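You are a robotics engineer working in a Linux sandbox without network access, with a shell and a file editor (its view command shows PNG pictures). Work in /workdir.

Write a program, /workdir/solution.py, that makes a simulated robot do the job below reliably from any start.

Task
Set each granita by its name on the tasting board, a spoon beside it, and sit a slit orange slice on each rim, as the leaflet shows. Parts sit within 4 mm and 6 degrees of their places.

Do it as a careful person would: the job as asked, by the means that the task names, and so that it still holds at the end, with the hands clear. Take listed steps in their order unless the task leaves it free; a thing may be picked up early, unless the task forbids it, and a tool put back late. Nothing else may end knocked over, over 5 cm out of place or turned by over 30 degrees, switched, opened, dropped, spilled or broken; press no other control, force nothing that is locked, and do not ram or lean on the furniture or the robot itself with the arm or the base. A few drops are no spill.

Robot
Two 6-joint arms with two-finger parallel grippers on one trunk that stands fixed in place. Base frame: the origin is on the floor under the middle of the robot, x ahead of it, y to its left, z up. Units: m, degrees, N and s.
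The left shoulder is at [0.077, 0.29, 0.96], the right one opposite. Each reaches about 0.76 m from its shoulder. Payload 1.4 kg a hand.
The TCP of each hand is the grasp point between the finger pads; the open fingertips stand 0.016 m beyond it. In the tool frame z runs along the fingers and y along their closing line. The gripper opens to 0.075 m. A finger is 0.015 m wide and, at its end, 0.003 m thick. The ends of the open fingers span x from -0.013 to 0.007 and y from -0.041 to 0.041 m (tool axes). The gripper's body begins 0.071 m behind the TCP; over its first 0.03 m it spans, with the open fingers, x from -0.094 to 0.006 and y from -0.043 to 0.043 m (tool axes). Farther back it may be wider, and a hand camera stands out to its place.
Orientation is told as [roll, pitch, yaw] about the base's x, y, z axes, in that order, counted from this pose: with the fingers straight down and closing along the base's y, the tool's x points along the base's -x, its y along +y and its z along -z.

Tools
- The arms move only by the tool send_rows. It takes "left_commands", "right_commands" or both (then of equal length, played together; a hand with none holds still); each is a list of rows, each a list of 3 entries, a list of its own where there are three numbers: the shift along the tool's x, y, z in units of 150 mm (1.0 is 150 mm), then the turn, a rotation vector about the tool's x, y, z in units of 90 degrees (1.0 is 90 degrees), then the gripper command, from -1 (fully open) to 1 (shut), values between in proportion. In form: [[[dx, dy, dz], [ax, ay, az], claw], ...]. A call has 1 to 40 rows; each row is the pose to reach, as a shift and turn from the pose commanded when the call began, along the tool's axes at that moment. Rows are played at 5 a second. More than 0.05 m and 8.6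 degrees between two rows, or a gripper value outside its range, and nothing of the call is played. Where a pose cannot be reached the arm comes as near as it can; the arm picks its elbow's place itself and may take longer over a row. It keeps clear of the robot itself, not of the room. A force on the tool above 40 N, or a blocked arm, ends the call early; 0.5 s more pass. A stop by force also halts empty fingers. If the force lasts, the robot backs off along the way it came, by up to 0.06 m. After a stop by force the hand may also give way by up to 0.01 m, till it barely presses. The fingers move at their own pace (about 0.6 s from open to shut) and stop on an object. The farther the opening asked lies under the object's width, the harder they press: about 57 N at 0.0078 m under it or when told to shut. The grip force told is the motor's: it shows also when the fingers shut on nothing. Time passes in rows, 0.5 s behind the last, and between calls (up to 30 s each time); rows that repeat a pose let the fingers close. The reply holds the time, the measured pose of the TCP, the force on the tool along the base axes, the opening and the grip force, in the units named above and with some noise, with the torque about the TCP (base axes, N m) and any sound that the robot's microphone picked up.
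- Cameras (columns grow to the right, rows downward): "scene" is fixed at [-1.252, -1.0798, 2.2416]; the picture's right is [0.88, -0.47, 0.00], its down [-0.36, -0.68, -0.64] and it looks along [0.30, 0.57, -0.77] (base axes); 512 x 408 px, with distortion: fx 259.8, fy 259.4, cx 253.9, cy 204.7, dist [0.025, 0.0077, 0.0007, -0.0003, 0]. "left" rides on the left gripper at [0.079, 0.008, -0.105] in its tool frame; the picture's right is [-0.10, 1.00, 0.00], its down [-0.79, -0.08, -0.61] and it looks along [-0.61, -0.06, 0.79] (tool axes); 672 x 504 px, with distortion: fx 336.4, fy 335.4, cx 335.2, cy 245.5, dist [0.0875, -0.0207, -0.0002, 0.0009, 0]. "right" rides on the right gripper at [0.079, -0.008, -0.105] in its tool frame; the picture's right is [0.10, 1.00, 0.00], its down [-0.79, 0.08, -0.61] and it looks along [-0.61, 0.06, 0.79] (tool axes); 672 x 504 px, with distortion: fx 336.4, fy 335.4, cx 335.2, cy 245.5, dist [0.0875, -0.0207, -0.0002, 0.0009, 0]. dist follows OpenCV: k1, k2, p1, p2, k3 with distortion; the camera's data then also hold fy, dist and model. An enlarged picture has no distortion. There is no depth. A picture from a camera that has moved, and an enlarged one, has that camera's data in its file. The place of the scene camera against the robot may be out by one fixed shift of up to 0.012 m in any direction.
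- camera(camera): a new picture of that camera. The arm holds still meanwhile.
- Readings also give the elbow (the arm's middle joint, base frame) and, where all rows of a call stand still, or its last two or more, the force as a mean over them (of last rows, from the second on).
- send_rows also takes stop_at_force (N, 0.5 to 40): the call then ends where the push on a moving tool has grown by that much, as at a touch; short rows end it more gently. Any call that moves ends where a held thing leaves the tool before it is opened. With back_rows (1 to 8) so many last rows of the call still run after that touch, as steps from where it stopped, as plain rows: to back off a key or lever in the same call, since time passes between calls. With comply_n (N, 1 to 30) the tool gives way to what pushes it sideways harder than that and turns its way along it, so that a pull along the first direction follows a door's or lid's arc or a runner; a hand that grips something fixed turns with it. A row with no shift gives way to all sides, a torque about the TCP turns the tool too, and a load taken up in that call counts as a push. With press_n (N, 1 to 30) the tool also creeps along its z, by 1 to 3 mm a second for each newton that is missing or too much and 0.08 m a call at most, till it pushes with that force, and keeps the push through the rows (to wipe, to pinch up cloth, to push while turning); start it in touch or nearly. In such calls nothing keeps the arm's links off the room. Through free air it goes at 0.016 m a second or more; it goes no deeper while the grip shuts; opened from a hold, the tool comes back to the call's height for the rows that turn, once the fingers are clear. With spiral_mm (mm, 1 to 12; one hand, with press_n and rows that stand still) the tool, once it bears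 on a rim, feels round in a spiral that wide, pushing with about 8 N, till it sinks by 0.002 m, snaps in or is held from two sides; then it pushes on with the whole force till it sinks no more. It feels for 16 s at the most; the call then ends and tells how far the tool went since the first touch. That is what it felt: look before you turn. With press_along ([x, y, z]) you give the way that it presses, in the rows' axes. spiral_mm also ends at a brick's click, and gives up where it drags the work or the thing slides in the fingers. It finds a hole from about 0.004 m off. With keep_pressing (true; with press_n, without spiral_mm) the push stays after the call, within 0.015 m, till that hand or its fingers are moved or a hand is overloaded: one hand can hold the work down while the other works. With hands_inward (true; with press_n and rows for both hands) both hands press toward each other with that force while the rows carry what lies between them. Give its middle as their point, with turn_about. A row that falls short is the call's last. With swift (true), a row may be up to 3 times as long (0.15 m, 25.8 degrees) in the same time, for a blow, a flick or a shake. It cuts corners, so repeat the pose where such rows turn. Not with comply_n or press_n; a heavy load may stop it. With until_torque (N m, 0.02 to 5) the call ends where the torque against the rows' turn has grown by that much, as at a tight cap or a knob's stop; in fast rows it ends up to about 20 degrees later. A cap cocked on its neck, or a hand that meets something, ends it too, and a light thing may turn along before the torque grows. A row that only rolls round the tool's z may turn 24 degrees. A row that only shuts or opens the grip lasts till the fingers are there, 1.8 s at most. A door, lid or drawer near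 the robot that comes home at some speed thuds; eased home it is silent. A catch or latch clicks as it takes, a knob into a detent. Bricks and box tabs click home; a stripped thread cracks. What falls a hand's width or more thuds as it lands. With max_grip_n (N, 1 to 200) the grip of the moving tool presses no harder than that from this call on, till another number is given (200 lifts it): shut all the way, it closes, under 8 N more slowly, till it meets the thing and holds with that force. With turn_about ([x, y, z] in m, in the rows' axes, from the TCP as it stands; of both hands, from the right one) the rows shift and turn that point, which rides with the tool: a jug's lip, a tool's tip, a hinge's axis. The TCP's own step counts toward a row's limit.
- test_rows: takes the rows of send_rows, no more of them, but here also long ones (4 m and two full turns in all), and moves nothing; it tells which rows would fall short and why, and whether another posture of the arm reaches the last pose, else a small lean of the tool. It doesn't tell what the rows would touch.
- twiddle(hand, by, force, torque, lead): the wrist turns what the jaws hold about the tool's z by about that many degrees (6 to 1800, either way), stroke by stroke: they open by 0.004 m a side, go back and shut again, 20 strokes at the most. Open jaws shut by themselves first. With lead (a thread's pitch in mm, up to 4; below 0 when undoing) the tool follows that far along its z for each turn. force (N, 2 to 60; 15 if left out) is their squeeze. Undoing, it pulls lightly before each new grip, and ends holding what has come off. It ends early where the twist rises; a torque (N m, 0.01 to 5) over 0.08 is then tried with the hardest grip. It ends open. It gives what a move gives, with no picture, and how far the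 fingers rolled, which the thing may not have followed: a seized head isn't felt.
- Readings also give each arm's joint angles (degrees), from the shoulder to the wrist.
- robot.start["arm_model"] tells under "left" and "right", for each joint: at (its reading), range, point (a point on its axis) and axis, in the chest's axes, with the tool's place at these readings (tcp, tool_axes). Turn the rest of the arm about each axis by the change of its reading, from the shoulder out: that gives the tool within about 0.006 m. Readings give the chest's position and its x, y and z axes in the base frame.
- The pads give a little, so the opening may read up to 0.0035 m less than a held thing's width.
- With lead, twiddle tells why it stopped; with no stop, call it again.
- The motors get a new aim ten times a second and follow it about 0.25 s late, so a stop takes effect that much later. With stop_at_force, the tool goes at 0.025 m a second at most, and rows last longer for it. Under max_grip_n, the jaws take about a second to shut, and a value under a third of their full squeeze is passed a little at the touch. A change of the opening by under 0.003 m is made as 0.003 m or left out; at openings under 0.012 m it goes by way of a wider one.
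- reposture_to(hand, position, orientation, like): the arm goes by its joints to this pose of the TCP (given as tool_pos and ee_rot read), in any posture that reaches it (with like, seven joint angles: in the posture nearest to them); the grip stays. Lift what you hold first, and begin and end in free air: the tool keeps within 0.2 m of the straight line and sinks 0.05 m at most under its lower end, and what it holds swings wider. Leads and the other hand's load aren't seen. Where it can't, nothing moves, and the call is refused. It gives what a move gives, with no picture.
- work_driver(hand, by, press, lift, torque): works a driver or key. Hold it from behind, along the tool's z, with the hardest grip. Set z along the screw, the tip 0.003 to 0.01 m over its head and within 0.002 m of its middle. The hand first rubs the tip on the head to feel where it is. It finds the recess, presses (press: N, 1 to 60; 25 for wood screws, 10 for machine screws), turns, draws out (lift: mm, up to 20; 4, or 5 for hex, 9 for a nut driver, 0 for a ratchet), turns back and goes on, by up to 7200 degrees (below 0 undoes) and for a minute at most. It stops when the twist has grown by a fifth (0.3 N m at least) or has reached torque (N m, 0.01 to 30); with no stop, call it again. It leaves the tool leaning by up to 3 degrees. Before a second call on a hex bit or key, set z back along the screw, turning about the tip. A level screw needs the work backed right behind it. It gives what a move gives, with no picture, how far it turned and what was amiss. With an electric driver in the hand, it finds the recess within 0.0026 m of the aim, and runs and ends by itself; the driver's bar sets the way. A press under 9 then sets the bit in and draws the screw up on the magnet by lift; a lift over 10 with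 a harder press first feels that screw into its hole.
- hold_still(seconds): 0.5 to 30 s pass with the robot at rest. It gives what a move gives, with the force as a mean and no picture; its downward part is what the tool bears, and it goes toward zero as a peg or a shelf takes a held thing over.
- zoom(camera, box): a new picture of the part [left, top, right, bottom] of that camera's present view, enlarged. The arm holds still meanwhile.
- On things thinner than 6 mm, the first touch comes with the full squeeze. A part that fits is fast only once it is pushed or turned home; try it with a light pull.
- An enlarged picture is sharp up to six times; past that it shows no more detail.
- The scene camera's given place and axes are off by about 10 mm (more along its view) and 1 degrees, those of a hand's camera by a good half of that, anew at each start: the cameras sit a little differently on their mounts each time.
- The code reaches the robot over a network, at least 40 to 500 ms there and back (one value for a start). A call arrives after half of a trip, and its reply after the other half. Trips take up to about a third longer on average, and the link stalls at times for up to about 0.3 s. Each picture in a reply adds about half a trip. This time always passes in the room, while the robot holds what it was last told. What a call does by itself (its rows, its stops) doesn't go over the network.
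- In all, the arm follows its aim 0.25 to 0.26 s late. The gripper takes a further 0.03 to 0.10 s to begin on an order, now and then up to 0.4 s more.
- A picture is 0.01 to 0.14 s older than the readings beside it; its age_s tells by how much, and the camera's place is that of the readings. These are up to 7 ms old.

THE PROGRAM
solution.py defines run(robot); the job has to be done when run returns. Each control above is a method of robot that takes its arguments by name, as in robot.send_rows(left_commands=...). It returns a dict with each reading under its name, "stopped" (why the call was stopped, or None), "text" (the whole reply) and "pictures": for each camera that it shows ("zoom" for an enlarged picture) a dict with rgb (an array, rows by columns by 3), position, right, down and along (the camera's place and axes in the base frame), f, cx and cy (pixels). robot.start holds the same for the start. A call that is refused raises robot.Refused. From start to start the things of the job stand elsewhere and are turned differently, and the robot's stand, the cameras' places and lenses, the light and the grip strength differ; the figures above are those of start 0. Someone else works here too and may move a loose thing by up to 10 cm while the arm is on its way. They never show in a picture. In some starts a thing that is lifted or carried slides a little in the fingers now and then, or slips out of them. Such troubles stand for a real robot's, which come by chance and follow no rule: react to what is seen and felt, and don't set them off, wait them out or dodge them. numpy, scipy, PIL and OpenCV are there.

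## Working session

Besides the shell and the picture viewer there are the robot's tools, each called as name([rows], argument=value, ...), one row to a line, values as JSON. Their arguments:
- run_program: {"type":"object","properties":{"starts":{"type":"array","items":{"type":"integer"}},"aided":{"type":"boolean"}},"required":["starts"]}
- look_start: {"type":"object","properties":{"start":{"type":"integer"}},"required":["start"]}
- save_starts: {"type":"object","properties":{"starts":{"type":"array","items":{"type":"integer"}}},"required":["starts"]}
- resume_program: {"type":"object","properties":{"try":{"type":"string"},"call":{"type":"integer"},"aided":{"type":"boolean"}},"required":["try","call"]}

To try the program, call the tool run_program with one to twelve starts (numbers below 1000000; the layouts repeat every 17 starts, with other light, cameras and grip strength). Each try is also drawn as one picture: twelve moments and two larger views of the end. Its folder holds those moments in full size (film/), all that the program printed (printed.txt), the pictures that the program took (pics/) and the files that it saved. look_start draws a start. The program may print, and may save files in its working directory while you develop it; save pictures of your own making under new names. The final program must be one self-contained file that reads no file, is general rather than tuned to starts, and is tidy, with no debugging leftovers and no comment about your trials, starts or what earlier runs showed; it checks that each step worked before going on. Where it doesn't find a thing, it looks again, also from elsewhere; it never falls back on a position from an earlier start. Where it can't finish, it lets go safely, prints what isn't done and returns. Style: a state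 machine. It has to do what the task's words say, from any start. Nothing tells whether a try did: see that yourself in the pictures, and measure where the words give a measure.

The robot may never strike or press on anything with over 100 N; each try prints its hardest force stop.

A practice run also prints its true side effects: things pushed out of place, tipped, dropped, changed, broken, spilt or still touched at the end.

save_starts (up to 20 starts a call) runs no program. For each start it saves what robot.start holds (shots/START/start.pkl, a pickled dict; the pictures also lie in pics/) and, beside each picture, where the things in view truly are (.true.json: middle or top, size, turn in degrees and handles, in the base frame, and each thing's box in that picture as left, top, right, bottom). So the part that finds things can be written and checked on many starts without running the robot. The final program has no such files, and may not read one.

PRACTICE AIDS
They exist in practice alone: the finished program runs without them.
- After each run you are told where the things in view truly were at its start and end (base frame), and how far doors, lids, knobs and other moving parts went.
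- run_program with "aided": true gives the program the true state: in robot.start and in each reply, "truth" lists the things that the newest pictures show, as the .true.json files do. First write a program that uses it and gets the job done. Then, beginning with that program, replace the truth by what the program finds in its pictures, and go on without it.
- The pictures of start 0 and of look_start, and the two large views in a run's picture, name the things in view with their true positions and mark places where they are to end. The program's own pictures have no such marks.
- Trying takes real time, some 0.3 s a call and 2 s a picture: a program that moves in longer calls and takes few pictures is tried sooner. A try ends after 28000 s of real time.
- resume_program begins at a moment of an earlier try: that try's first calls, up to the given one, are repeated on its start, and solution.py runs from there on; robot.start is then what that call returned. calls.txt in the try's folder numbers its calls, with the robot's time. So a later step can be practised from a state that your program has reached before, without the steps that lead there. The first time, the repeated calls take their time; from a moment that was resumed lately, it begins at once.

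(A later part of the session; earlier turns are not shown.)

```bash
cd /workdir && wc -l src/*.py && cat src/10_kin.py src/20_arm.py
```

```text
   151 src/10_kin.py
   215 src/20_arm.py
   210 src/30_view.py
   144 src/40_shapes.py
    91 src/50_calib.py
   231 src/60_locate.py
   161 src/70_space.py
   143 src/75_plan.py
   241 src/80_cell.py
   193 src/85_hands.py
   292 src/90_job.py
  2072 total
import collections
import functools
import itertools

import cv2
import numpy as np
from scipy import linalg, ndimage, optimize
from scipy.sparse import csgraph
from scipy.spatial.transform import Rotation

MM = 0.001
UP = np.array([0.0, 0.0, 1.0])


class Setback(Exception):
    """A step did not work; the state machine looks again and retries."""


# ---------------------------------------------------------------- frames (one or an array of them)

def unit(v):
    v = np.asarray(v, float)
    return v / np.maximum(np.linalg.norm(v, axis=-1, keepdims=True), 1e-12)


def shift(x, y, z):
    T = np.zeros(np.broadcast(x, y, z).shape + (4, 4)) + np.eye(4)
    T[..., 0, 3], T[..., 1, 3], T[..., 2, 3] = x, y, z
    return T


def spin(i, j, degrees):
    a = np.radians(degrees)
    T = np.zeros(a.shape + (4, 4)) + np.eye(4)
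    T[..., i, i] = T[..., j, j] = np.cos(a)
    T[..., j, i], T[..., i, j] = np.sin(a), -np.sin(a)
    return T


def rx(degrees):
    return spin(1, 2, degrees)


def ry(degrees):
    return spin(2, 0, degrees)


def rz(degrees):
    return spin(0, 1, degrees)


def move(v):
    return shift(*np.moveaxis(np.asarray(v, float), -1, 0))


def inv(T):
    return np.linalg.inv(T)


def carry(T, points):
    """Points of a frame in its parent's axes; an array of frames carries a list of points each."""
    if T.ndim == 2:
        return np.asarray(points, float) @ T[:3, :3].T + T[:3, 3]
    return np.asarray(points, float) @ np.swapaxes(T[..., :3, :3], -1, -2) + T[..., None, :3, 3]


def twist(v):
    """Pose from a shift in mm and a rotation vector in degrees."""
    T = np.eye(4)
    T[:3, :3], T[:3, 3] = cv2.Rodrigues(np.radians(np.asarray(v[3:6], float)))[0], np.asarray(v[:3]) * MM
    return T


def turn_of(T):
    return Rotation.from_matrix(T[..., :3, :3]).as_rotvec(degrees=True)


def gap(A, B):
    """What leads from pose A to pose B, in base axes: mm and degrees."""
    return np.concatenate([(B[..., :3, 3] - A[..., :3, 3]) / MM, turn_of(B @ inv(A))], axis=-1)


def nudge(T, v):
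    """A pose shifted, and turned about its own origin, in base axes; the reverse of gap."""
    return move(T[:3, 3]) @ twist(v) @ move(-T[:3, 3]) @ T


def swung(T, axis, degrees):
    """A pose turned about another frame's z."""
    return axis @ rz(degrees) @ inv(axis) @ T


def bearing(v):
    return np.degrees(np.arctan2(v[..., 1], v[..., 0]))


def wrap(a):
    return (a + 180) % 360 - 180


def combinations(*ranges):
    return [axis.ravel().astype(float) for axis in np.meshgrid(*ranges, indexing="ij")]


# ---------------------------------------------------------------- kinematics

SIDE = {"left": 1.0, "right": -1.0}
DOWN = np.diag([-1.0, 1.0, -1.0, 1.0])
JOINT_LOW = np.array([-140, -88, 20, -88, -88, -118.0])
JOINT_HIGH = np.array([140, 118, 175, 88, 88, 118.0])
UPPER_ARM, FOREARM, WRIST = 0.264, np.array([0.245, 0, 0.06]), 0.074
HAND = np.array([0.044, 0, 0.1663])


def shoulder(hand):
    return np.array([0.06, 0.3 * SIDE[hand], 0.96])


def links(hand, q):
    """Frames at the elbow, the forearm's end, the wrist and the tool."""
    q = np.moveaxis(np.asarray(q, float), -1, 0)
    elbow = move(shoulder(hand)) @ rz(q[0]) @ shift(0.02, 0, 0) @ ry(q[1]) @ shift(0, 0, UPPER_ARM)
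    end = elbow @ ry(q[2] - 90) @ shift(*FOREARM)
    wrist = end @ ry(q[3] - 90) @ shift(0, 0, -WRIST)
    return elbow, end, wrist, wrist @ rx(q[4]) @ rz(q[5]) @ DOWN @ shift(*HAND)


def forward(hand, q):
    return links(hand, q)[3]


def inverse(hand, T):
    """Elbow-up joint angles for tool poses; beyond its length the arm comes out straight."""
    w = T[..., :3, 3] - T[..., :3, :3] @ HAND - shoulder(hand)
    swing = bearing(w)
    M = rz(-swing) @ T @ DOWN
    pitch = np.arctan2(M[..., 0, 2], M[..., 2, 2])
    out = np.hypot(w[..., 0], w[..., 1]) - 0.02 + WRIST * np.sin(pitch)
    high = w[..., 2] + WRIST * np.cos(pitch)
    fore = np.linalg.norm(FOREARM)
    bend = np.arccos(np.clip((out ** 2 + high ** 2 - UPPER_ARM ** 2 - fore ** 2) / (2 * UPPER_ARM * fore), -1, 1))
    lift = np.arctan2(out, high) - np.arctan2(fore * np.sin(bend), UPPER_ARM + fore * np.cos(bend))
    elbow = bend + np.arctan2(FOREARM[2], FOREARM[0])
    return wrap(np.degrees(np.stack([
        np.radians(swing), lift, elbow, pitch + np.pi - lift - elbow,
        np.arcsin(np.clip(-M[..., 1, 2], -1, 1)), np.arctan2(M[..., 1, 0], M[..., 1, 1])], axis=-1)))


def jacobian(hand, q, point):
    """Motion of a frame on the tool (mm, degrees) per degree of each joint."""
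    return gap(forward(hand, q) @ point, forward(hand, q + 0.01 * np.eye(6)) @ point).T / 0.01


# ---------------------------------------------------------------- one arm

OPEN = 0.075
WORKING = np.array([0, 50, 60, 40, 0, 0.0])              # a posture in the middle of the work
FRICTION = np.array([0.6, 1.8, 1.2, 1.4, 1.35, 0.9])     # degrees that a moving joint trails its aim
WIND_UP = np.array([0.43, 0.06, 0.06, 0.05, 0.15, 0.1])  # share of a motor's lag by which its gears wind up
GIVE = np.array([0.7, 0.7, 0.7, 5.7, 5.7, 5.7])          # degrees that a joint gives way per N m


class Arm:
    """Moves a soft arm by joint angles, making up for friction, sag and reading errors."""

    def __init__(self, robot, hand):
        self.robot, self.hand, self.partner = robot, hand, None
        self.shaken = False          # whether a stop has left the commanded pose uncertain
        self.offset, self.gain, self.droop = np.zeros(6), np.zeros(6), 0.0
        self.wind_up, self.base = WIND_UP, np.eye(4)
        self.trim = np.eye(4)        # correction of the tool's pose that holds near the present posture
        self.friction = FRICTION.copy()
        self.sag = np.zeros(6)       # lead of the aim that is neither friction nor load
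        self.way = np.zeros(6)       # direction in which each joint was last sent
        self.weight, self.load_at = 0.0, np.eye(4)
        self.opening = OPEN
        self.take(robot.start)
        self.aim = self.read.copy()
        self.told_mounts = [inv(forward(hand, self.read)) @ camera_pose(robot.start["pictures"][hand])]
        self.mount = self.told_mounts[0]

    def take(self, reply):
        """Keep a reply's readings; the tool's pose sharpens the rounded joint angles."""
        s, a = SIDE[self.hand], reply[self.hand + "_joint angles"]
        self.read = np.array([-s * a[0], a[1], a[3], a[4], s * (a[5] - 90), s * a[6]])
        roll, pitch, yaw = reply[self.hand + "_ee_rot"]
        self.sharpen(move(reply[self.hand + "_tool_pos"]) @ rz(yaw) @ ry(pitch) @ rx(roll) @ DOWN, np.eye(4), 0.04)
        self.width, self.squeeze = reply[self.hand + "_gripper_width"], reply[self.hand + "_finger_force"]

    def sharpen(self, told, point, spread):
        weight = 1 / np.array([0.15, 0.15, 0.15, 0.06, 0.06, 0.06])
        J = jacobian(self.hand, self.read, point) * weight[:, None]
        miss = gap(forward(self.hand, self.read) @ point, told) * weight
        self.read = self.read + np.linalg.solve(J.T @ J + np.eye(6) / spread ** 2, J.T @ miss)

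    def picture(self, box=None):
        """A picture, whole or enlarged; the camera pose that it tells brings the readings up to date."""
        if box is None:
            picture = self.robot.camera(camera=self.hand)["pictures"][self.hand]
        else:
            picture = self.robot.zoom(camera=self.hand, box=box)["pictures"]["zoom"]
        told = camera_pose(picture)
        self.told_mounts.append(inv(forward(self.hand, self.read)) @ told)
        self.sharpen(told, np.median(self.told_mounts, axis=0), 0.15)
        return picture

    def lag(self):
        return np.clip(self.aim - self.read, -FRICTION, FRICTION)

    def error(self, q):
        """True joint angles less their readings, in a posture."""
        droop = self.droop * np.sin(np.radians(q[..., 1:4].sum(axis=-1, keepdims=True)))
        return self.offset + self.gain * np.sin(np.radians(q - WORKING)) + droop * [0, 0, 0, 1, 0, 0]

    def true_joints(self, read, lag):
        return read + self.error(read) - self.wind_up * lag

    def joints(self):
        return self.true_joints(self.read, self.lag())

    def tool(self, q=None):
        return self.trim @ self.base @ forward(self.hand, self.joints() if q is None else q)

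    def solve(self, T):
        return inverse(self.hand, inv(self.trim @ self.base) @ T)

    def spare(self, q):
        """Degrees that each joint has left to its nearer end, by its true angle and by its reading."""
        read = q - self.error(q)
        return np.minimum(np.minimum(q, read) - JOINT_LOW, JOINT_HIGH - np.maximum(q, read))

    def reposture(self, q):
        """Go through free air to a posture; afterwards the commanded pose is known."""
        s, aim = SIDE[self.hand], np.clip(q - self.error(q), JOINT_LOW + 1, JOINT_HIGH - 1)
        T = forward(self.hand, aim)
        like = np.array([-s * aim[0], aim[1], 0, aim[2], aim[3], 90 + s * aim[4], s * aim[5]])
        self.way, self.shaken = np.sign(aim - self.read), False
        self.finish(self.robot.reposture_to(
            hand=self.hand, position=T[:3, 3].tolist(), like=like.tolist(),
            orientation=Rotation.from_matrix((T @ DOWN)[:3, :3]).as_euler("xyz", degrees=True).tolist()), aim)

    def finish(self, reply, aim):
        """Note the end of a move. After a stop, both arms hold where they are."""
        self.take(reply)
        self.aim = aim
        if reply["stopped"]:
            for arm in (self, self.partner):
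                arm.take(reply)
                arm.aim, arm.shaken = arm.read.copy(), True
            raise Setback(f"the {self.hand} arm was {reply['stopped']}")
        if self.astray():
            raise Setback(f"the {self.hand} arm did not get where it was sent")

    def astray(self):
        return np.abs(self.aim - self.read).max() > 10

    def play(self, aims, openings=None, **options):
        """Send joint aims as rows, with steps split where a row would be too long."""
        openings = [self.opening] * len(aims) if openings is None else openings
        steps, last = [], self.aim
        for aim, opening in zip(np.clip(aims, JOINT_LOW + 0.5, JOINT_HIGH - 0.5), openings):
            d = gap(forward(self.hand, last), forward(self.hand, aim))
            n = int(max(np.linalg.norm(d[:3]) / 46, np.linalg.norm(d[3:]) / 7.6)) + 1
            steps += [(last + (aim - last) * k / n, opening) for k in range(1, n + 1)]
            last = aim
        while steps:
            base, rows = inv(forward(self.hand, self.aim)), []
            for aim, opening in steps[:40]:
                D = base @ forward(self.hand, aim)
                rows.append([(D[:3, 3] / 0.15).tolist(), (turn_of(D) / 90).tolist(),
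                             float(np.clip(1 - 2 * opening / OPEN, -1, 1))])
                if np.linalg.norm(turn_of(D)) > 80:
                    break
            aim, self.opening = steps[len(rows) - 1]
            steps = steps[len(rows):]
            self.finish(self.robot.send_rows(**{self.hand + "_commands": rows}, **options), aim)

    def aim_for(self, q, way):
        """The aim that holds a posture against sag and load, and leads it by so much of the friction."""
        lever = jacobian(self.hand, q, self.load_at)[2] * MM * np.degrees(1) if self.weight else 0
        leaning = [1, 0.65 + 0.5 * np.sin(np.radians(q[1])), 1, 1, 1, 1]
        return q - self.error(q) + self.sag + self.weight * lever * GIVE + way * self.friction * leaning

    def follow(self, path, learn=0.0, urge=0.0):
        """Run along true joint angles, one per row; learn is how far to trust the end for the next move."""
        path = np.vstack([self.joints(), path])
        busy = np.abs(path - path[0]).max(axis=0) > 0.04
        aims = []
        for before, q in zip(path, path[1:]):
            self.way = np.where(busy & (np.abs(q - before) > 0.003), np.sign(q - before), self.way)
            aims += [self.aim_for(before, 0.6 * self.way)] * (not aims)
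            aims.append(self.aim_for(q, self.way * np.where(busy, 1 + urge, 0.6)))
        self.play(aims + aims[-1:])
        moved = busy & (np.abs(self.joints() - path[0]) > 0.05)
        extra = np.clip(self.aim - self.aim_for(self.joints(), self.way), -0.8, 0.8) * moved * learn
        self.sag += 0.7 * extra
        self.friction = np.clip(self.friction + 0.3 * self.way * extra, 0.5 * FRICTION, 1.6 * FRICTION)
        return busy & ~moved

    def sweep(self, knots, speed=30.0, learn=0.3):
        """Pass through close-set postures at an even pace in mm a row, easing in and out."""
        knots = np.vstack([self.joints(), knots])
        tools = forward(self.hand, knots)
        steps = gap(tools[:-1], tools[1:])
        along = np.r_[0, np.cumsum(1e-6 + np.max([
            np.linalg.norm(steps[:, :3], axis=1), 5 * np.linalg.norm(steps[:, 3:], axis=1),
            0.2 * speed * np.abs(np.diff(knots, axis=0)).max(axis=1)], axis=0))]
        n = int(along[-1] / speed + min(3, along[-1] / 4)) + 1
        pace = np.minimum(1, np.minimum(np.arange(1, n + 1) / 3, (np.arange(n, 0, -1) / 4) ** 1.5))
        at = np.cumsum(pace) / pace.sum() * along[-1]
        self.sag *= 0.5 + 0.5 * np.exp(-along[-1] / 200)
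        self.follow(np.array([np.interp(at, along, j) for j in knots.T]).T, learn)

    def line(self, A, B):
        """Postures along the direct way between two tool poses, which curves round the shoulder."""
        axis = move(shoulder(self.hand))
        round_by = wrap(bearing((inv(axis) @ B)[:3, 3]) - bearing((inv(axis) @ A)[:3, 3]))
        d, rest = gap(A, B), gap(A, swung(B, axis, -round_by))
        shares = np.linspace(0, 1, int(max(np.linalg.norm(d[:3]) / 10, np.linalg.norm(d[3:]) / 4)) + 2)[1:]
        return self.solve(swung(np.array([nudge(A, rest * share) for share in shares]), axis, round_by * shares))

    def glide(self, T, speed=8.0, learn=0.6):
        knots = self.line(self.tool(), T)
        if self.spare(knots[-1]).min() < -1:
            raise Setback(f"the way is beyond the {self.hand} arm's reach")
        self.sweep(knots, speed, learn)

    def settle(self, goal, within=(0.8, 0.8, 0.8), turn=1.2, point=np.eye(4), axes=np.eye(4), tries=7):
        """Nudge as few joints as will do until a frame on the tool is at its goal, within mm along axes."""
        weight = linalg.block_diag(axes[:3, :3].T / np.c_[list(within)], np.eye(3) / turn)
        used = np.array(list(itertools.product((0, 1), repeat=6))[1:])
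        urge = np.zeros(6)
        for _ in range(tries):
            q = self.joints()
            miss = weight @ gap(self.tool() @ point, goal)
            if np.abs(miss).max() < 1:
                break
            J = weight @ jacobian(self.hand, q, point)
            K = np.swapaxes(J * used[:, None], 1, 2)
            steps = np.linalg.solve(K @ J * used[:, None] + 0.03 * np.eye(6), (K @ miss)[..., None])[..., 0]
            costs = np.sum((miss - steps @ J.T) ** 2, axis=1) + used @ (0.1 * np.linalg.norm(J, axis=0)) ** 2
            barred = (self.spare(q + steps) < np.minimum(1.5, self.spare(q) - 0.05)).any(axis=1)
            step = steps[np.argmin(costs + 1e3 * (barred | (np.abs(steps).max(axis=1) < 0.06)))]
            urge = urge * (np.sign(step) == self.way)
            stuck = self.follow([q + 0.6 * step, q + step], 0.8, urge)
            urge = (urge + 0.1) * stuck
        return np.abs(weight @ gap(self.tool() @ point, goal)).max()

    def jaws(self, opening, rows=1):
        """Set the fingers' opening, in several rows to let go gently; the joints rest meanwhile."""
        self.play([self.aim_for(self.joints(), 0.4 * self.way)] * (rows + 1),
                  list(np.linspace(self.width, opening, rows + 1)[1:]) + [opening])

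    def grip(self, force):
        self.play([self.aim_for(self.joints(), 0.4 * self.way)])
        self.play([self.aim] * 4, [0.0] * 4, max_grip_n=force)

    def holds(self):
        return self.opening == 0 and self.width > 0.0009 and self.squeeze > 0.8


def camera_pose(picture):
    U, _, V = np.linalg.svd(np.c_[picture["right"], picture["down"], picture["along"]])
    T = move(picture["position"])
    T[:3, :3] = U @ V
    return T
```

```bash
cd /workdir && cat src/85_hands.py
```

```text
# ---------------------------------------------------------------- handling things

# How far a thing may sit off in the fingers if it has not slid, in its own axes (mm, degrees).
IN_HAND = {"spoon": [0.8, 0.5, 1, 2, 3, 1], "glass": [2, 1, 1.5, 2, 2, 0.01], "slice": [3.5, 3.5, 0.5, 0.5, 1, 4]}
LEANS = np.outer([0, 1.5, 3, 4.5, 6, 8], [1, -1]).ravel()[1:]    # degrees by which a held thing may be pitched to gain reach


class Hands(Cell):
    """Taking hold of a thing, steering it and letting it go."""

    def __init__(self, robot):
        super().__init__(robot)
        self.held, self.hold = None, None    # the thing between the fingers, and its pose in the tool's axes

    def widest(self, arm, thing, tool):
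        """How far the fingers can open round a thing without crowding others."""
        openings = GRIPS[thing.kind].opening + np.array([6, 4, 2, 0]) * MM
        rooms = np.array([clearance(arm, arm.solve(tool[None]), opening, self.obstacles(thing))[0] for opening in openings])
        return openings[-1] if thing.kind == "glass" else openings[np.argmax(rooms >= min(2, rooms[-1] - 0.2))]

    def edge(self, tool, distances, tries=7):
        """Move the open fingers along their way to or from a grip, keeping them centred on the thing."""
        axes = np.eye(4)
        axes[:3, 1], axes[:3, 2] = tool[:3, 1], backed_off(tool, 1)[:3, 3] - tool[:3, 3]
        axes[:3, 0] = np.cross(axes[:3, 1], axes[:3, 2])
        for far in distances:
            self.arm.glide(backed_off(tool, far))
            self.arm.settle(backed_off(tool, far), (2, 0.9, 3) if far else (1, 0.8, 0.9), axes=axes, tries=tries)

    def reach_for(self, arm, thing, grip, opening):
        """Bring an arm's open fingers to a pose on a thing, after a last look at it on the way in."""
        tool, far = thing.pose @ grip, GRIPS[thing.kind].approach
        arm.jaws(opening)
        self.travel(arm, arm.solve(backed_off(tool, far)))
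        self.edge(tool, [0.8 * far])
        mark = self.perch(thing.pose) if thing.kind == "slice" and self.perch(thing.pose) in self.every("glass") else thing
        self.anchor(mark, self.look_at(mark))
        self.edge(tool, [0.4 * far, 0])
        if gap(tool, arm.tool())[2] > 3.5:
            self.edge(arm.tool(), [0.6 * far], tries=2)
            raise Setback(f"the fingers do not get down to a {thing.kind}")

    def grasp(self, arm, thing, grip, force):
        """Close an arm's fingers on a thing, which centres it and squares it up between them."""
        self.reach_for(arm, thing, grip, self.widest(arm, thing, thing.pose @ grip))
        miss = gap(np.eye(4), inv(arm.tool()) @ thing.pose @ grip)
        self.held, self.hold = thing, twist(miss * [1, 0, 1, 0, 1, 0]) @ inv(grip)
        arm.grip(force)
        if not arm.holds():
            raise Setback(f"the fingers missed a {thing.kind}")

    def orbit(self, tool, axis, start, stop):
        """Take the hand round an upright axis, between two angles that count from a tool pose."""
        self.arm.sweep(self.arm.solve(swung(tool, axis, np.linspace(start, stop, 20)[1:])), 14)

    def watch(self, slice_, support, spread):
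        """Measure a slice against its support with the idle arm's camera."""
        view = self.look_at(support, slice_, arm=self.arm.partner)
        self.anchor(support, view)
        pose, fit = locate(slice_edges, slice_.pose, [view], spread)
        if fit.match < MATCH["slice"] - 0.08:
            raise Setback("a slice is not seen at the fingers")
        slice_.pose = pose

    def slide(self, arm, slice_, glass, push, swing):
        """Push a slice that hangs so many degrees short of its place along the rim, till the other arm sees it there."""
        tool, start, behind = glass.pose @ push, max(swing, 0) + RUN_UP, 5.0
        self.reach_for(arm, glass, rz(start) @ push, PUSHES.opening)
        self.orbit(tool, glass.pose, start, 11)
        slice_.pose = glass.pose @ rz(min(swing, 7)) @ ON_RIM
        try:
            watched = self.post_watch(slice_.middle(), glass.pose[:3, 0], 50)
            for _ in range(7 if watched else 2):
                arm.settle(glass.pose @ shift(0, -behind * MM, 0) @ push, (1.5, 0.7, 1.5), axes=glass.pose, tries=4)
                if not watched:
                    behind = 0.0
                    continue
                self.watch(slice_, glass, [0.7, 0.4, 3, 3, 5, 3])
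                short = -carry(inv(glass.pose), slice_.middle())[1] / MM
                if short < 1.1:
                    break
                behind -= np.clip(0.7 * short, 1, 3.5)
        finally:
            arm.glide(move(0.004 * (UP - glass.pose[:3, 1])) @ arm.tool())
            arm.glide(move(0.025 * UP - 0.006 * glass.pose[:3, 1]) @ arm.tool())

    def leaned(self, poses, point=np.eye(4)):
        """Poses of a frame on the held thing, pitched about the fingers' closing line by each of the leans."""
        axis = (self.hold @ point)[1, :3]
        return poses[..., None, :, :] @ np.array([twist([0, 0, 0, *(lean * axis)]) for lean in LEANS])

    def steer(self, pose, within=None, point=np.eye(4), **options):
        """Move the held thing until a frame on it is at a pose, within so many mm, or in one go if none are given."""
        arm, poses = self.arm, self.leaned(pose, point)
        tools = poses @ inv(self.hold @ point)
        best = np.argmin(2 * np.maximum(0, [3, 3, 7, 3, 3, 3] - arm.spare(arm.solve(tools))).sum(axis=1) + np.abs(LEANS))
        arm.glide(tools[best], learn=0.6 if within else 0)
        if within:
            arm.settle(poses[best], within, point=self.hold @ point, **options)
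        self.held.pose = arm.tool() @ self.hold

    def look_in_hand(self, *more):
        """Measure how the thing sits in the fingers; returns the view, with the thing left out of account."""
        arm, thing = self.arm, self.held
        thing.pose = arm.tool() @ self.hold
        if not arm.holds():
            raise Setback(f"a {thing.kind} has left the fingers")
        view = self.look_at(thing, *more)
        fits = [locate(EDGES[thing.kind], arm.tool() @ self.hold, [view], np.multiply(IN_HAND[thing.kind], slack))
                for slack in (1, 4)]
        pose, fit = fits[int(fits[1][1].match > fits[0][1].match + 0.06)]
        if fit.match < MATCH[thing.kind] - 0.22 and fit.seen > 0.3:
            raise Setback(f"a {thing.kind} is not seen in the fingers")
        thing.pose, self.hold = pose, inv(arm.tool()) @ pose
        return view.mask([carry(pose, hull(thing.kind))] * (thing.kind != "spoon"))

    def sight(self, end, support, height):
        """Hold the thing so high over its end, as the hand's camera sees it and its support."""
        for _ in range(3):
            self.steer(shift(0, 0, height) @ end, (1.5, 1.5, 2))
            if support.kind in EDGES:
                self.anchor(support, self.look_in_hand(support))
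            else:
                self.look_in_hand()
            if np.abs(gap(self.arm.tool() @ self.hold, shift(0, 0, height) @ end)[:3]).max() < 5:
                break

    def lay(self, end, support):
        self.sight(end, support, 0.014)
        self.steer(shift(0, 0, 0.005) @ end, (0.8, 0.8, 1.5))
        self.steer(shift(0, 0, 0.0005) @ end)

    def seat(self, end, support):
        """The recess is barely wider than the foot, so its near edge is dipped in and drawn to the wall first."""
        toe, dip = shift(-FOOT_RADIUS * MM, 0, 0), ry(-6)
        self.sight(end, support, 0.017)
        self.steer(end @ toe @ shift(0.003, 0, 0.008) @ dip, (1.2, 0.5, 1.5), toe, axes=end)
        self.steer(end @ toe @ shift(0.003, 0, 0.001) @ dip, (1.5, 0.6, 1.0), toe, axes=end, tries=5)
        self.steer(end @ toe @ shift(-0.002, 0, 0.001) @ dip, (1.6, 1.0, 1.2), toe, axes=end, tries=3)
        self.arm.weight /= 3
        self.steer(end @ toe @ shift(-0.002, 0, 0), point=toe)

    def hang(self, end, support):
        """Lower the slit over a rim or blade in stages. The hand sees the slice edge on, so the other arm watches."""
        arm, slice_, support = self.arm, self.held, self.perch(end) or support
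        slice_.pose = arm.tool() @ self.hold
        watched = support.kind in EDGES
        if watched:
            self.anchor(support, self.look_at(support))
            watched = self.post_watch(end[:3, 3] + 0.01 * UP, end[:3, 2], 28)

        def miss(goal, spread):
            slice_.pose = arm.tool() @ self.hold
            if watched:
                self.watch(slice_, support, spread)
                self.hold = inv(arm.tool()) @ slice_.pose
            return gap(np.eye(4), inv(goal) @ slice_.pose)

        for _ in range(4):
            miss(end, IN_HAND["slice"])
            for height, within, tries in ((23, (0.7, 1.5, 1.2), 7), (13, (1.5, 2, 2), 2), (4, (1.5, 1.5, 1.5), 3)):
                goal = shift(0, 0, height * MM) @ end
                self.steer(goal, within, axes=end, tries=tries)
                aside, above = miss(goal, [1.5, 2.5, 0.2, 0.2, 0.2, 0.3])[:2]
                if abs(aside) > 2.8 or above > 4.5:
                    self.steer(shift(0, 0, (28 - height - above) * MM) @ slice_.pose, (3, 3, 3), tries=3)
                    break
            else:
                return self.steer(shift(0, 0, 0.0005 + 0.5 * max(above, 0) * MM) @ end)
        raise Setback("a slice does not go onto the rim")

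    def let_go(self):
        arm, thing, far = self.arm, self.held, GRIPS[self.held.kind].approach
        arm.weight, self.held, self.hold = 0.0, None, None
        arm.jaws(self.widest(arm, thing, arm.tool()), 3)
        arm.sag = np.clip(arm.sag, -0.3, 0.1)
        self.edge(arm.tool(), [0.4 * far], tries=2)
        arm.glide(backed_off(arm.tool(), 0.6 * far))

    def clear_hand(self):
        """If the fingers hold something, lower it till it is nearly down; then open them."""
        if self.held:
            drops = shift(0, 0, -np.arange(0, 0.2, 0.002)) @ self.arm.tool()
            q = self.arm.solve(drops)
            room = clearance(self.arm, q, self.arm.width, self.obstacles(self.held), carry(self.hold, hull(self.held.kind)))
            try:
                if self.arm.holds():
                    self.arm.glide(drops[np.argmax((room < 0) | (self.arm.spare(q).min(axis=1) < 1))])
            finally:
                self.held.pose = self.arm.tool() @ self.hold
                self.let_go()
```

```bash
cd /workdir && cat src/90_job.py
```

```text
# ---------------------------------------------------------------- the job

STEPS = ("spoon", "glass", "slice")    # in the leaflet's order
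TOLERANCE = np.array([4.0, 6.0])       # mm, degrees
SWINGS = (0, *range(15, 71, 5))        # where on a rim a slice may be hung at first
PATIENCE = 24                          # setbacks before giving up


def aligned(kind, pose, like):
    """Of the poses in which a thing looks the same, the one that is nearest to another."""
    turned = pose @ (rz(np.arange(0, 360, 0.25)) if kind == "glass" else GRIPS[kind].turns)
    return turned[np.linalg.norm(gap(like, turned)[:, 3:], axis=1).argmin()]


def misfit(pose, place):
    """The shares of the tolerance that a pose uses up, in position and in angle."""
    miss = gap(np.eye(4), inv(place.pose) @ aligned(place.kind, pose, place.pose))
    miss[5] *= 0.7 if place.kind == "slice" else 1    # the slit has to follow the wall's slope
    return np.linalg.norm(miss.reshape(2, 3), axis=1) / TOLERANCE


class Job(Hands):
    """A state machine: each state does one step, checks it and returns the next state."""

    def __init__(self, robot):
        super().__init__(robot)
        self.refused = robot.Refused
        self.places, self.names, self.done = [], {}, {}
        self.confirmed = set()                            # (glass, step) once a glass was seen to stand still in a step
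        self.overshoot = collections.defaultdict(float)   # by how much spoons have slid on in each slot
        self.thing = self.place = self.origin = self.end = self.hint = None
        self.setbacks = 0   # in all
        self.stumbles = 0   # setbacks since the last grasp
        self.attempts = 0   # grasps since something was last ticked off
        self.searches = 0   # fruitless looks round since then
        self.nudges = 0     # pushes and turns since the last grasp

    def run(self):
        state = self.survey
        while state:
            try:
                state = state()
            except (Setback, self.refused) as setback:
                print("Setback:", setback)
                self.setbacks, self.stumbles = self.setbacks + 1, self.stumbles + 1
                if state == self.finish:
                    state = self.report
                else:
                    state = self.recover if self.setbacks < (PATIENCE if self.places else 4) else self.finish

    # ------------------------------------------------------------ states

    def survey(self):
        """Find the board, calibrate on it and read which granita goes where."""
        views = self.find_board(8 * self.setbacks)
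        flavours = read_names(self.board.pose, views)
        if flavours is None:
            raise Setback("the names on the board could not be read")
        for k, flavour in enumerate(flavours):
            recess = Place("glass", self.board, recess_pose(k), flavour)
            for place in (Place("spoon", self.board, slot_pose(k)), recess, Place("slice", recess, ON_RIM, swings=SWINGS)):
                self.places.append(place)
                self.names[place] = f"the {flavour} {place.kind}"
        return self.take_stock

    def take_stock(self):
        """Look over the table afresh for everything that is not yet in its place."""
        former = [thing for thing in self.things if thing not in self.done.values()]
        views = self.look_round(self.hint) if self.hint is not None else []
        views += self.scan(60 * bool(self.things or self.searches))
        if self.board_has_moved(views):
            self.done.clear()
        self.things, self.hint = list(self.done.values()), None
        self.identify(views)
        for thing in former:
            self.admit([(LIKELY[thing.kind][0], thing)])
        if self.lacks("glass"):
            self.identify(self.scan(60))
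        return self.choose

    def choose(self):
        """Pick the next move of the leaflet's earliest unfinished step."""
        wanting = [place for place in self.places if place not in self.done]
        if not wanting:
            return self.review
        if self.attempts > 12 or self.searches > 4:
            return self.finish
        kind = min((place.kind for place in wanting), key=STEPS.index)
        places = [place for place in wanting if place.kind == kind]
        loose = [thing for thing in self.every(kind) if thing not in self.done.values()]
        for self.thing, self.place in itertools.product(loose, places):
            if self.sits(self.thing.pose) or self.on_rim():
                return self.check
        for berths in ([], self.berths(kind, loose)) if loose else ():
            choice = next_move(self.arms, loose, places, berths, self.obstacles(), self.whim)
            if choice:
                self.thing, self.place, arm = choice
                self.confirm_neighbours(arm)
                self.measure(self.thing, arm)
                return self.pick
        for self.thing, self.place in itertools.product(loose, places):
            if kind == "slice" and self.place.blockers([self.thing]):
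                return self.turn
        self.searches += 1
        return self.take_stock

    def pick(self):
        """Take hold of the chosen thing with a grip that also suits its place."""
        thing, grips, others = self.thing, GRIPS[self.thing.kind], self.obstacles(self.thing)
        costs = grip_costs(self.arm, grips, thing.pose @ grips.turns, others)
        costs += (self.place.costs(self.arm, others) + self.whim(thing))[:, None]
        self.attempts, self.stumbles, self.nudges = self.attempts + 1, 0, 0
        if not np.isfinite(costs.min()):
            return self.choose
        grip, turn = np.unravel_index(costs.argmin(), costs.shape)
        thing.pose = thing.pose @ grips.turns[turn]
        self.origin = spot_of(thing)
        self.grasp(self.arm, thing, grips.poses[grip], grips.force)
        return self.lift

    def lift(self):
        """Raise the thing clear of what it is on, and measure how it sits in the fingers."""
        arm, thing, grips = self.arm, self.thing, GRIPS[self.thing.kind]
        arm.weight, arm.load_at = grips.weight, move(thing.middle(self.hold))
        start = arm.tool() @ self.hold
        if not self.stumbles or distance(carry(start, hull(thing.kind)), self.obstacles(thing)).min() < 8:
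            for share in (0.3, 0.6, 1) if thing.kind == "slice" else (1,):
                self.steer(shift(0, 0, share * grips.lift) @ start, (1.5, 1.5, 2.5) if share < 1 else (3, 3, 3), tries=3)
        if thing.kind != "slice" or not arm.holds():
            self.look_in_hand()
        return self.transfer

    def transfer(self):
        """Carry the thing to just above its place."""
        arm, thing, grips = self.arm, self.thing, GRIPS[self.thing.kind]
        ends, costs = self.place.ends()
        q = arm.solve(self.leaned(np.array([ends, shift(0, 0, grips.lift) @ ends])) @ inv(self.hold)).reshape(2, -1, 6)
        room = clearance(arm, q[0], grips.opening, self.obstacles(thing))
        costs = np.add.outer(costs, 2 * np.abs(LEANS)).ravel() + strain(arm, q).max(axis=0) + 3 * np.exp(-room / 2)
        if costs.min() > 50:
            raise Setback(f"a {thing.kind} cannot be set down the way it is held")
        self.end = ends[costs.argmin() // len(LEANS)]
        self.travel(arm, q[1, costs.argmin()], 14, thing, load=carry(self.hold, hull(thing.kind)), level=thing.kind == "glass")
        return self.put

    def put(self):
        """Sight the thing against its place, lower it home and let go."""
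        lower = {"spoon": self.lay, "glass": self.seat, "slice": self.hang}[self.thing.kind]
        lower(self.end @ shift(-self.overshoot[self.place], 0, 0), self.place.support)
        self.thing.pose = self.end
        self.let_go()
        return self.check

    def push(self):
        """Slide a slice along the rim to its place, which also squares it up."""
        glass, swing = self.place.support, self.swing()
        stages = glass.pose @ rz(np.linspace(swing + RUN_UP, 0, 4))
        costs = np.array([grip_costs(arm, PUSHES, stages, self.obstacles(self.done[glass], self.thing)).max(axis=1)
                          + 2 * (arm is not self.arm) for arm in self.arms])
        costs += self.chance.uniform(0, self.nudges / 2, costs.shape)
        if swing < -2.5 or costs.min() > 20:
            return self.turn
        self.nudges += 1
        arm, push = np.unravel_index(costs.argmin(), costs.shape)
        self.slide(self.arms[arm], self.thing, self.done[glass], PUSHES.poses[push], swing)
        self.thing.pose = self.place.pose
        return self.check

    def turn(self):
        """Turn a glass in its recess, to bring its slice round to where it can be pushed or taken."""
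        glass, grips = self.done[self.place.support], GRIPS["glass"]
        others, angle = self.obstacles(glass, self.thing), np.clip(wrap(14 + 2 * self.nudges - self.swing()), -70, 70)
        costs = np.max([[grip_costs(arm, grips, glass.pose @ grips.turns @ rz(part),
                                    others + [Thing("garnish", swung(self.thing.pose, glass.pose, part))])
                         + 2 * (arm is not self.arm) + self.whim(glass)[:, None] for arm in self.arms]
                        for part in np.linspace(0, angle, 4)], axis=0)
        self.nudges, self.attempts = self.nudges + 1, self.attempts + 1
        if not np.isfinite(costs.min()):
            return self.choose
        arm, grip, turn = np.unravel_index(costs.argmin(), costs.shape)
        self.grasp(self.arms[arm], glass, grips.turns[turn] @ grips.poses[grip], 10)
        self.orbit(self.arm.tool(), glass.pose, 0, angle)
        self.thing.pose = swung(self.thing.pose, glass.pose, angle)
        self.let_go()
        return self.check

    def check(self):
        """Measure the thing, and tick it off if it sits at its own place."""
        self.measure(self.thing)
        if self.sits(self.thing.pose):
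            self.done[self.place], self.thing.pose = self.thing, self.place.pose
            self.attempts = self.searches = self.nudges = 0
            return self.choose
        if self.thing.kind == "spoon" and self.place in self.places:
            beyond = carry(inv(self.place.pose), self.thing.middle())[0]
            self.overshoot[self.place] = np.clip(self.overshoot[self.place] + 0.6 * beyond, -0.003, 0.003)
        return self.push if self.on_rim() else self.choose

    def review(self):
        """Look at everything once more, in case later work has disturbed it."""
        for k in range(0, len(self.places), 3):
            spoon, glass, slice_ = setting = [self.done[place] for place in self.places[k:k + 3]]
            sides = [(55, bearing(spoon.pose[:3, 0]) + turn) for turn in (20, -15)]
            views = list(self.close_ups(self.nearer_arm(glass.middle()), [glass, spoon, slice_], 0.27, sides))
            for place, thing in zip(self.places[k:], setting):
                for view in views * (thing is slice_):
                    self.anchor(glass, view)
                pose, fit = locate_at_rest(thing, views)
                if fit.match < MATCH[thing.kind] or misfit(pose, place).max() > 0.9:
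                    if not self.inspect(thing) or misfit(thing.pose, place).max() > 0.95:
                        del self.done[place]
        self.setbacks += 1
        return self.choose if len(self.done) < len(self.places) and self.setbacks < PATIENCE else self.finish

    def recover(self):
        """After a setback: go on with what is still held, or put it back; else clear the hand and look again."""
        if not self.places:
            return self.survey
        for arm in filter(Arm.astray, self.arms):
            arm.reposture(arm.joints())
        if self.held and self.held is self.thing and self.arm.holds() and self.stumbles < 4:
            self.place = self.place if self.stumbles < 3 else self.origin
            return self.lift
        if self.held:
            self.hint = self.held.middle(self.arm.tool() @ self.hold) * [1, 1, 0] + BOARD_TOP * UP
        self.clear_hand()
        return self.choose if self.hint is None and self.stumbles < 2 and self.things else self.take_stock

    def finish(self):
        if self.places:
            self.clear_hand()
            self.travel(self.arm, parked(self.arm))
        return self.report

    def report(self):
        missing = [self.names[place] for place in self.places if place not in self.done] if self.places else ["everything"]
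        print("Not done: " + ", ".join(missing) if missing else "The tasting board is set.")

    # ------------------------------------------------------------ helpers of the states

    def measure(self, thing, arm=None):
        if not self.inspect(thing, arm):
            self.hint = thing.middle()
            raise Setback(f"a {thing.kind} is not where it was expected")

    def confirm_neighbours(self, arm):
        """Make sure that the loose glasses near the coming move still stand where they were seen."""
        way = np.linspace(self.thing.middle(), self.place.middle(), 8)
        for glass in self.every("glass"):
            if (glass is not self.thing and glass not in self.done.values() and (glass, self.thing.kind) not in self.confirmed
                    and np.linalg.norm(way - glass.middle(), axis=1).min() < 0.25):
                self.measure(glass, arm if np.linalg.norm(glass.middle() - shoulder(arm.hand)) < 0.75 else None)
                self.confirmed.add((glass, self.thing.kind))

    def sits(self, pose):
        """Whether the thing in question is at its own place in this pose; the more tries, the less margin is kept."""
        allowed = (0.62 if self.thing.kind == "slice" else 0.72) + 0.04 * (self.attempts + self.nudges)
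        return (self.place in self.places and self.place.flavour == self.thing.flavour
                and misfit(pose, self.place).max() < min(0.95, allowed))

    def swing(self):
        """How many degrees round the glass the slice in question is short of its place."""
        return bearing(-carry(inv(self.place.support.pose), self.thing.middle()))

    def on_rim(self):
        """Whether the thing in question is a slice on its glass's rim, and pushing it home is still worth trying."""
        perch = swung(self.place.pose, self.place.support.pose, self.swing())
        return (self.place.support.kind == "glass" and self.nudges < 7 and not lies_flat(self.thing)
                and np.linalg.norm(gap(perch, self.thing.pose)[:3]) < 6)

    def berths(self, kind, loose):
        """Spots where a thing can be set down to be gripped anew, besides the free places of its kind."""
        rests = self.every("rest")
        if kind == "spoon":
            across = [shift(x * MM, 0, 0.015) @ rz(90) for x in range(-60, 61, 30)]
            along = [shift(0, -0.0065, 0.006) @ rz(yaw) for yaw in (-20, 20, 160, 200)]
            flat = [spot_of(thing) for thing in loose if thing.pose[2, 3] < TABLE + 0.004]
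            return ([Place(kind, rest, local) for rest in rests for local in across + along]
                    + [Place(kind, spot.support, spot.local @ rz(yaw)) for spot in flat for yaw in range(60, 360, 60)])
        if kind == "glass":
            return [Place(kind, rest, shift(x * MM, -0.0065, 0.005)) for rest in rests for x in (-45, 45)]
        return [Place(kind, rail, on_rail(along)) for rail in self.every("rail") for along in (-55, 0, 55)]

    def whim(self, thing):
        """Random costs for the grips, so that a thing that keeps failing is not taken the same way again."""
        return self.chance.uniform(0, 0.7 * max(0, self.attempts - 2), len(GRIPS[thing.kind].costs))


def run(robot):
    Job(robot).run()
```

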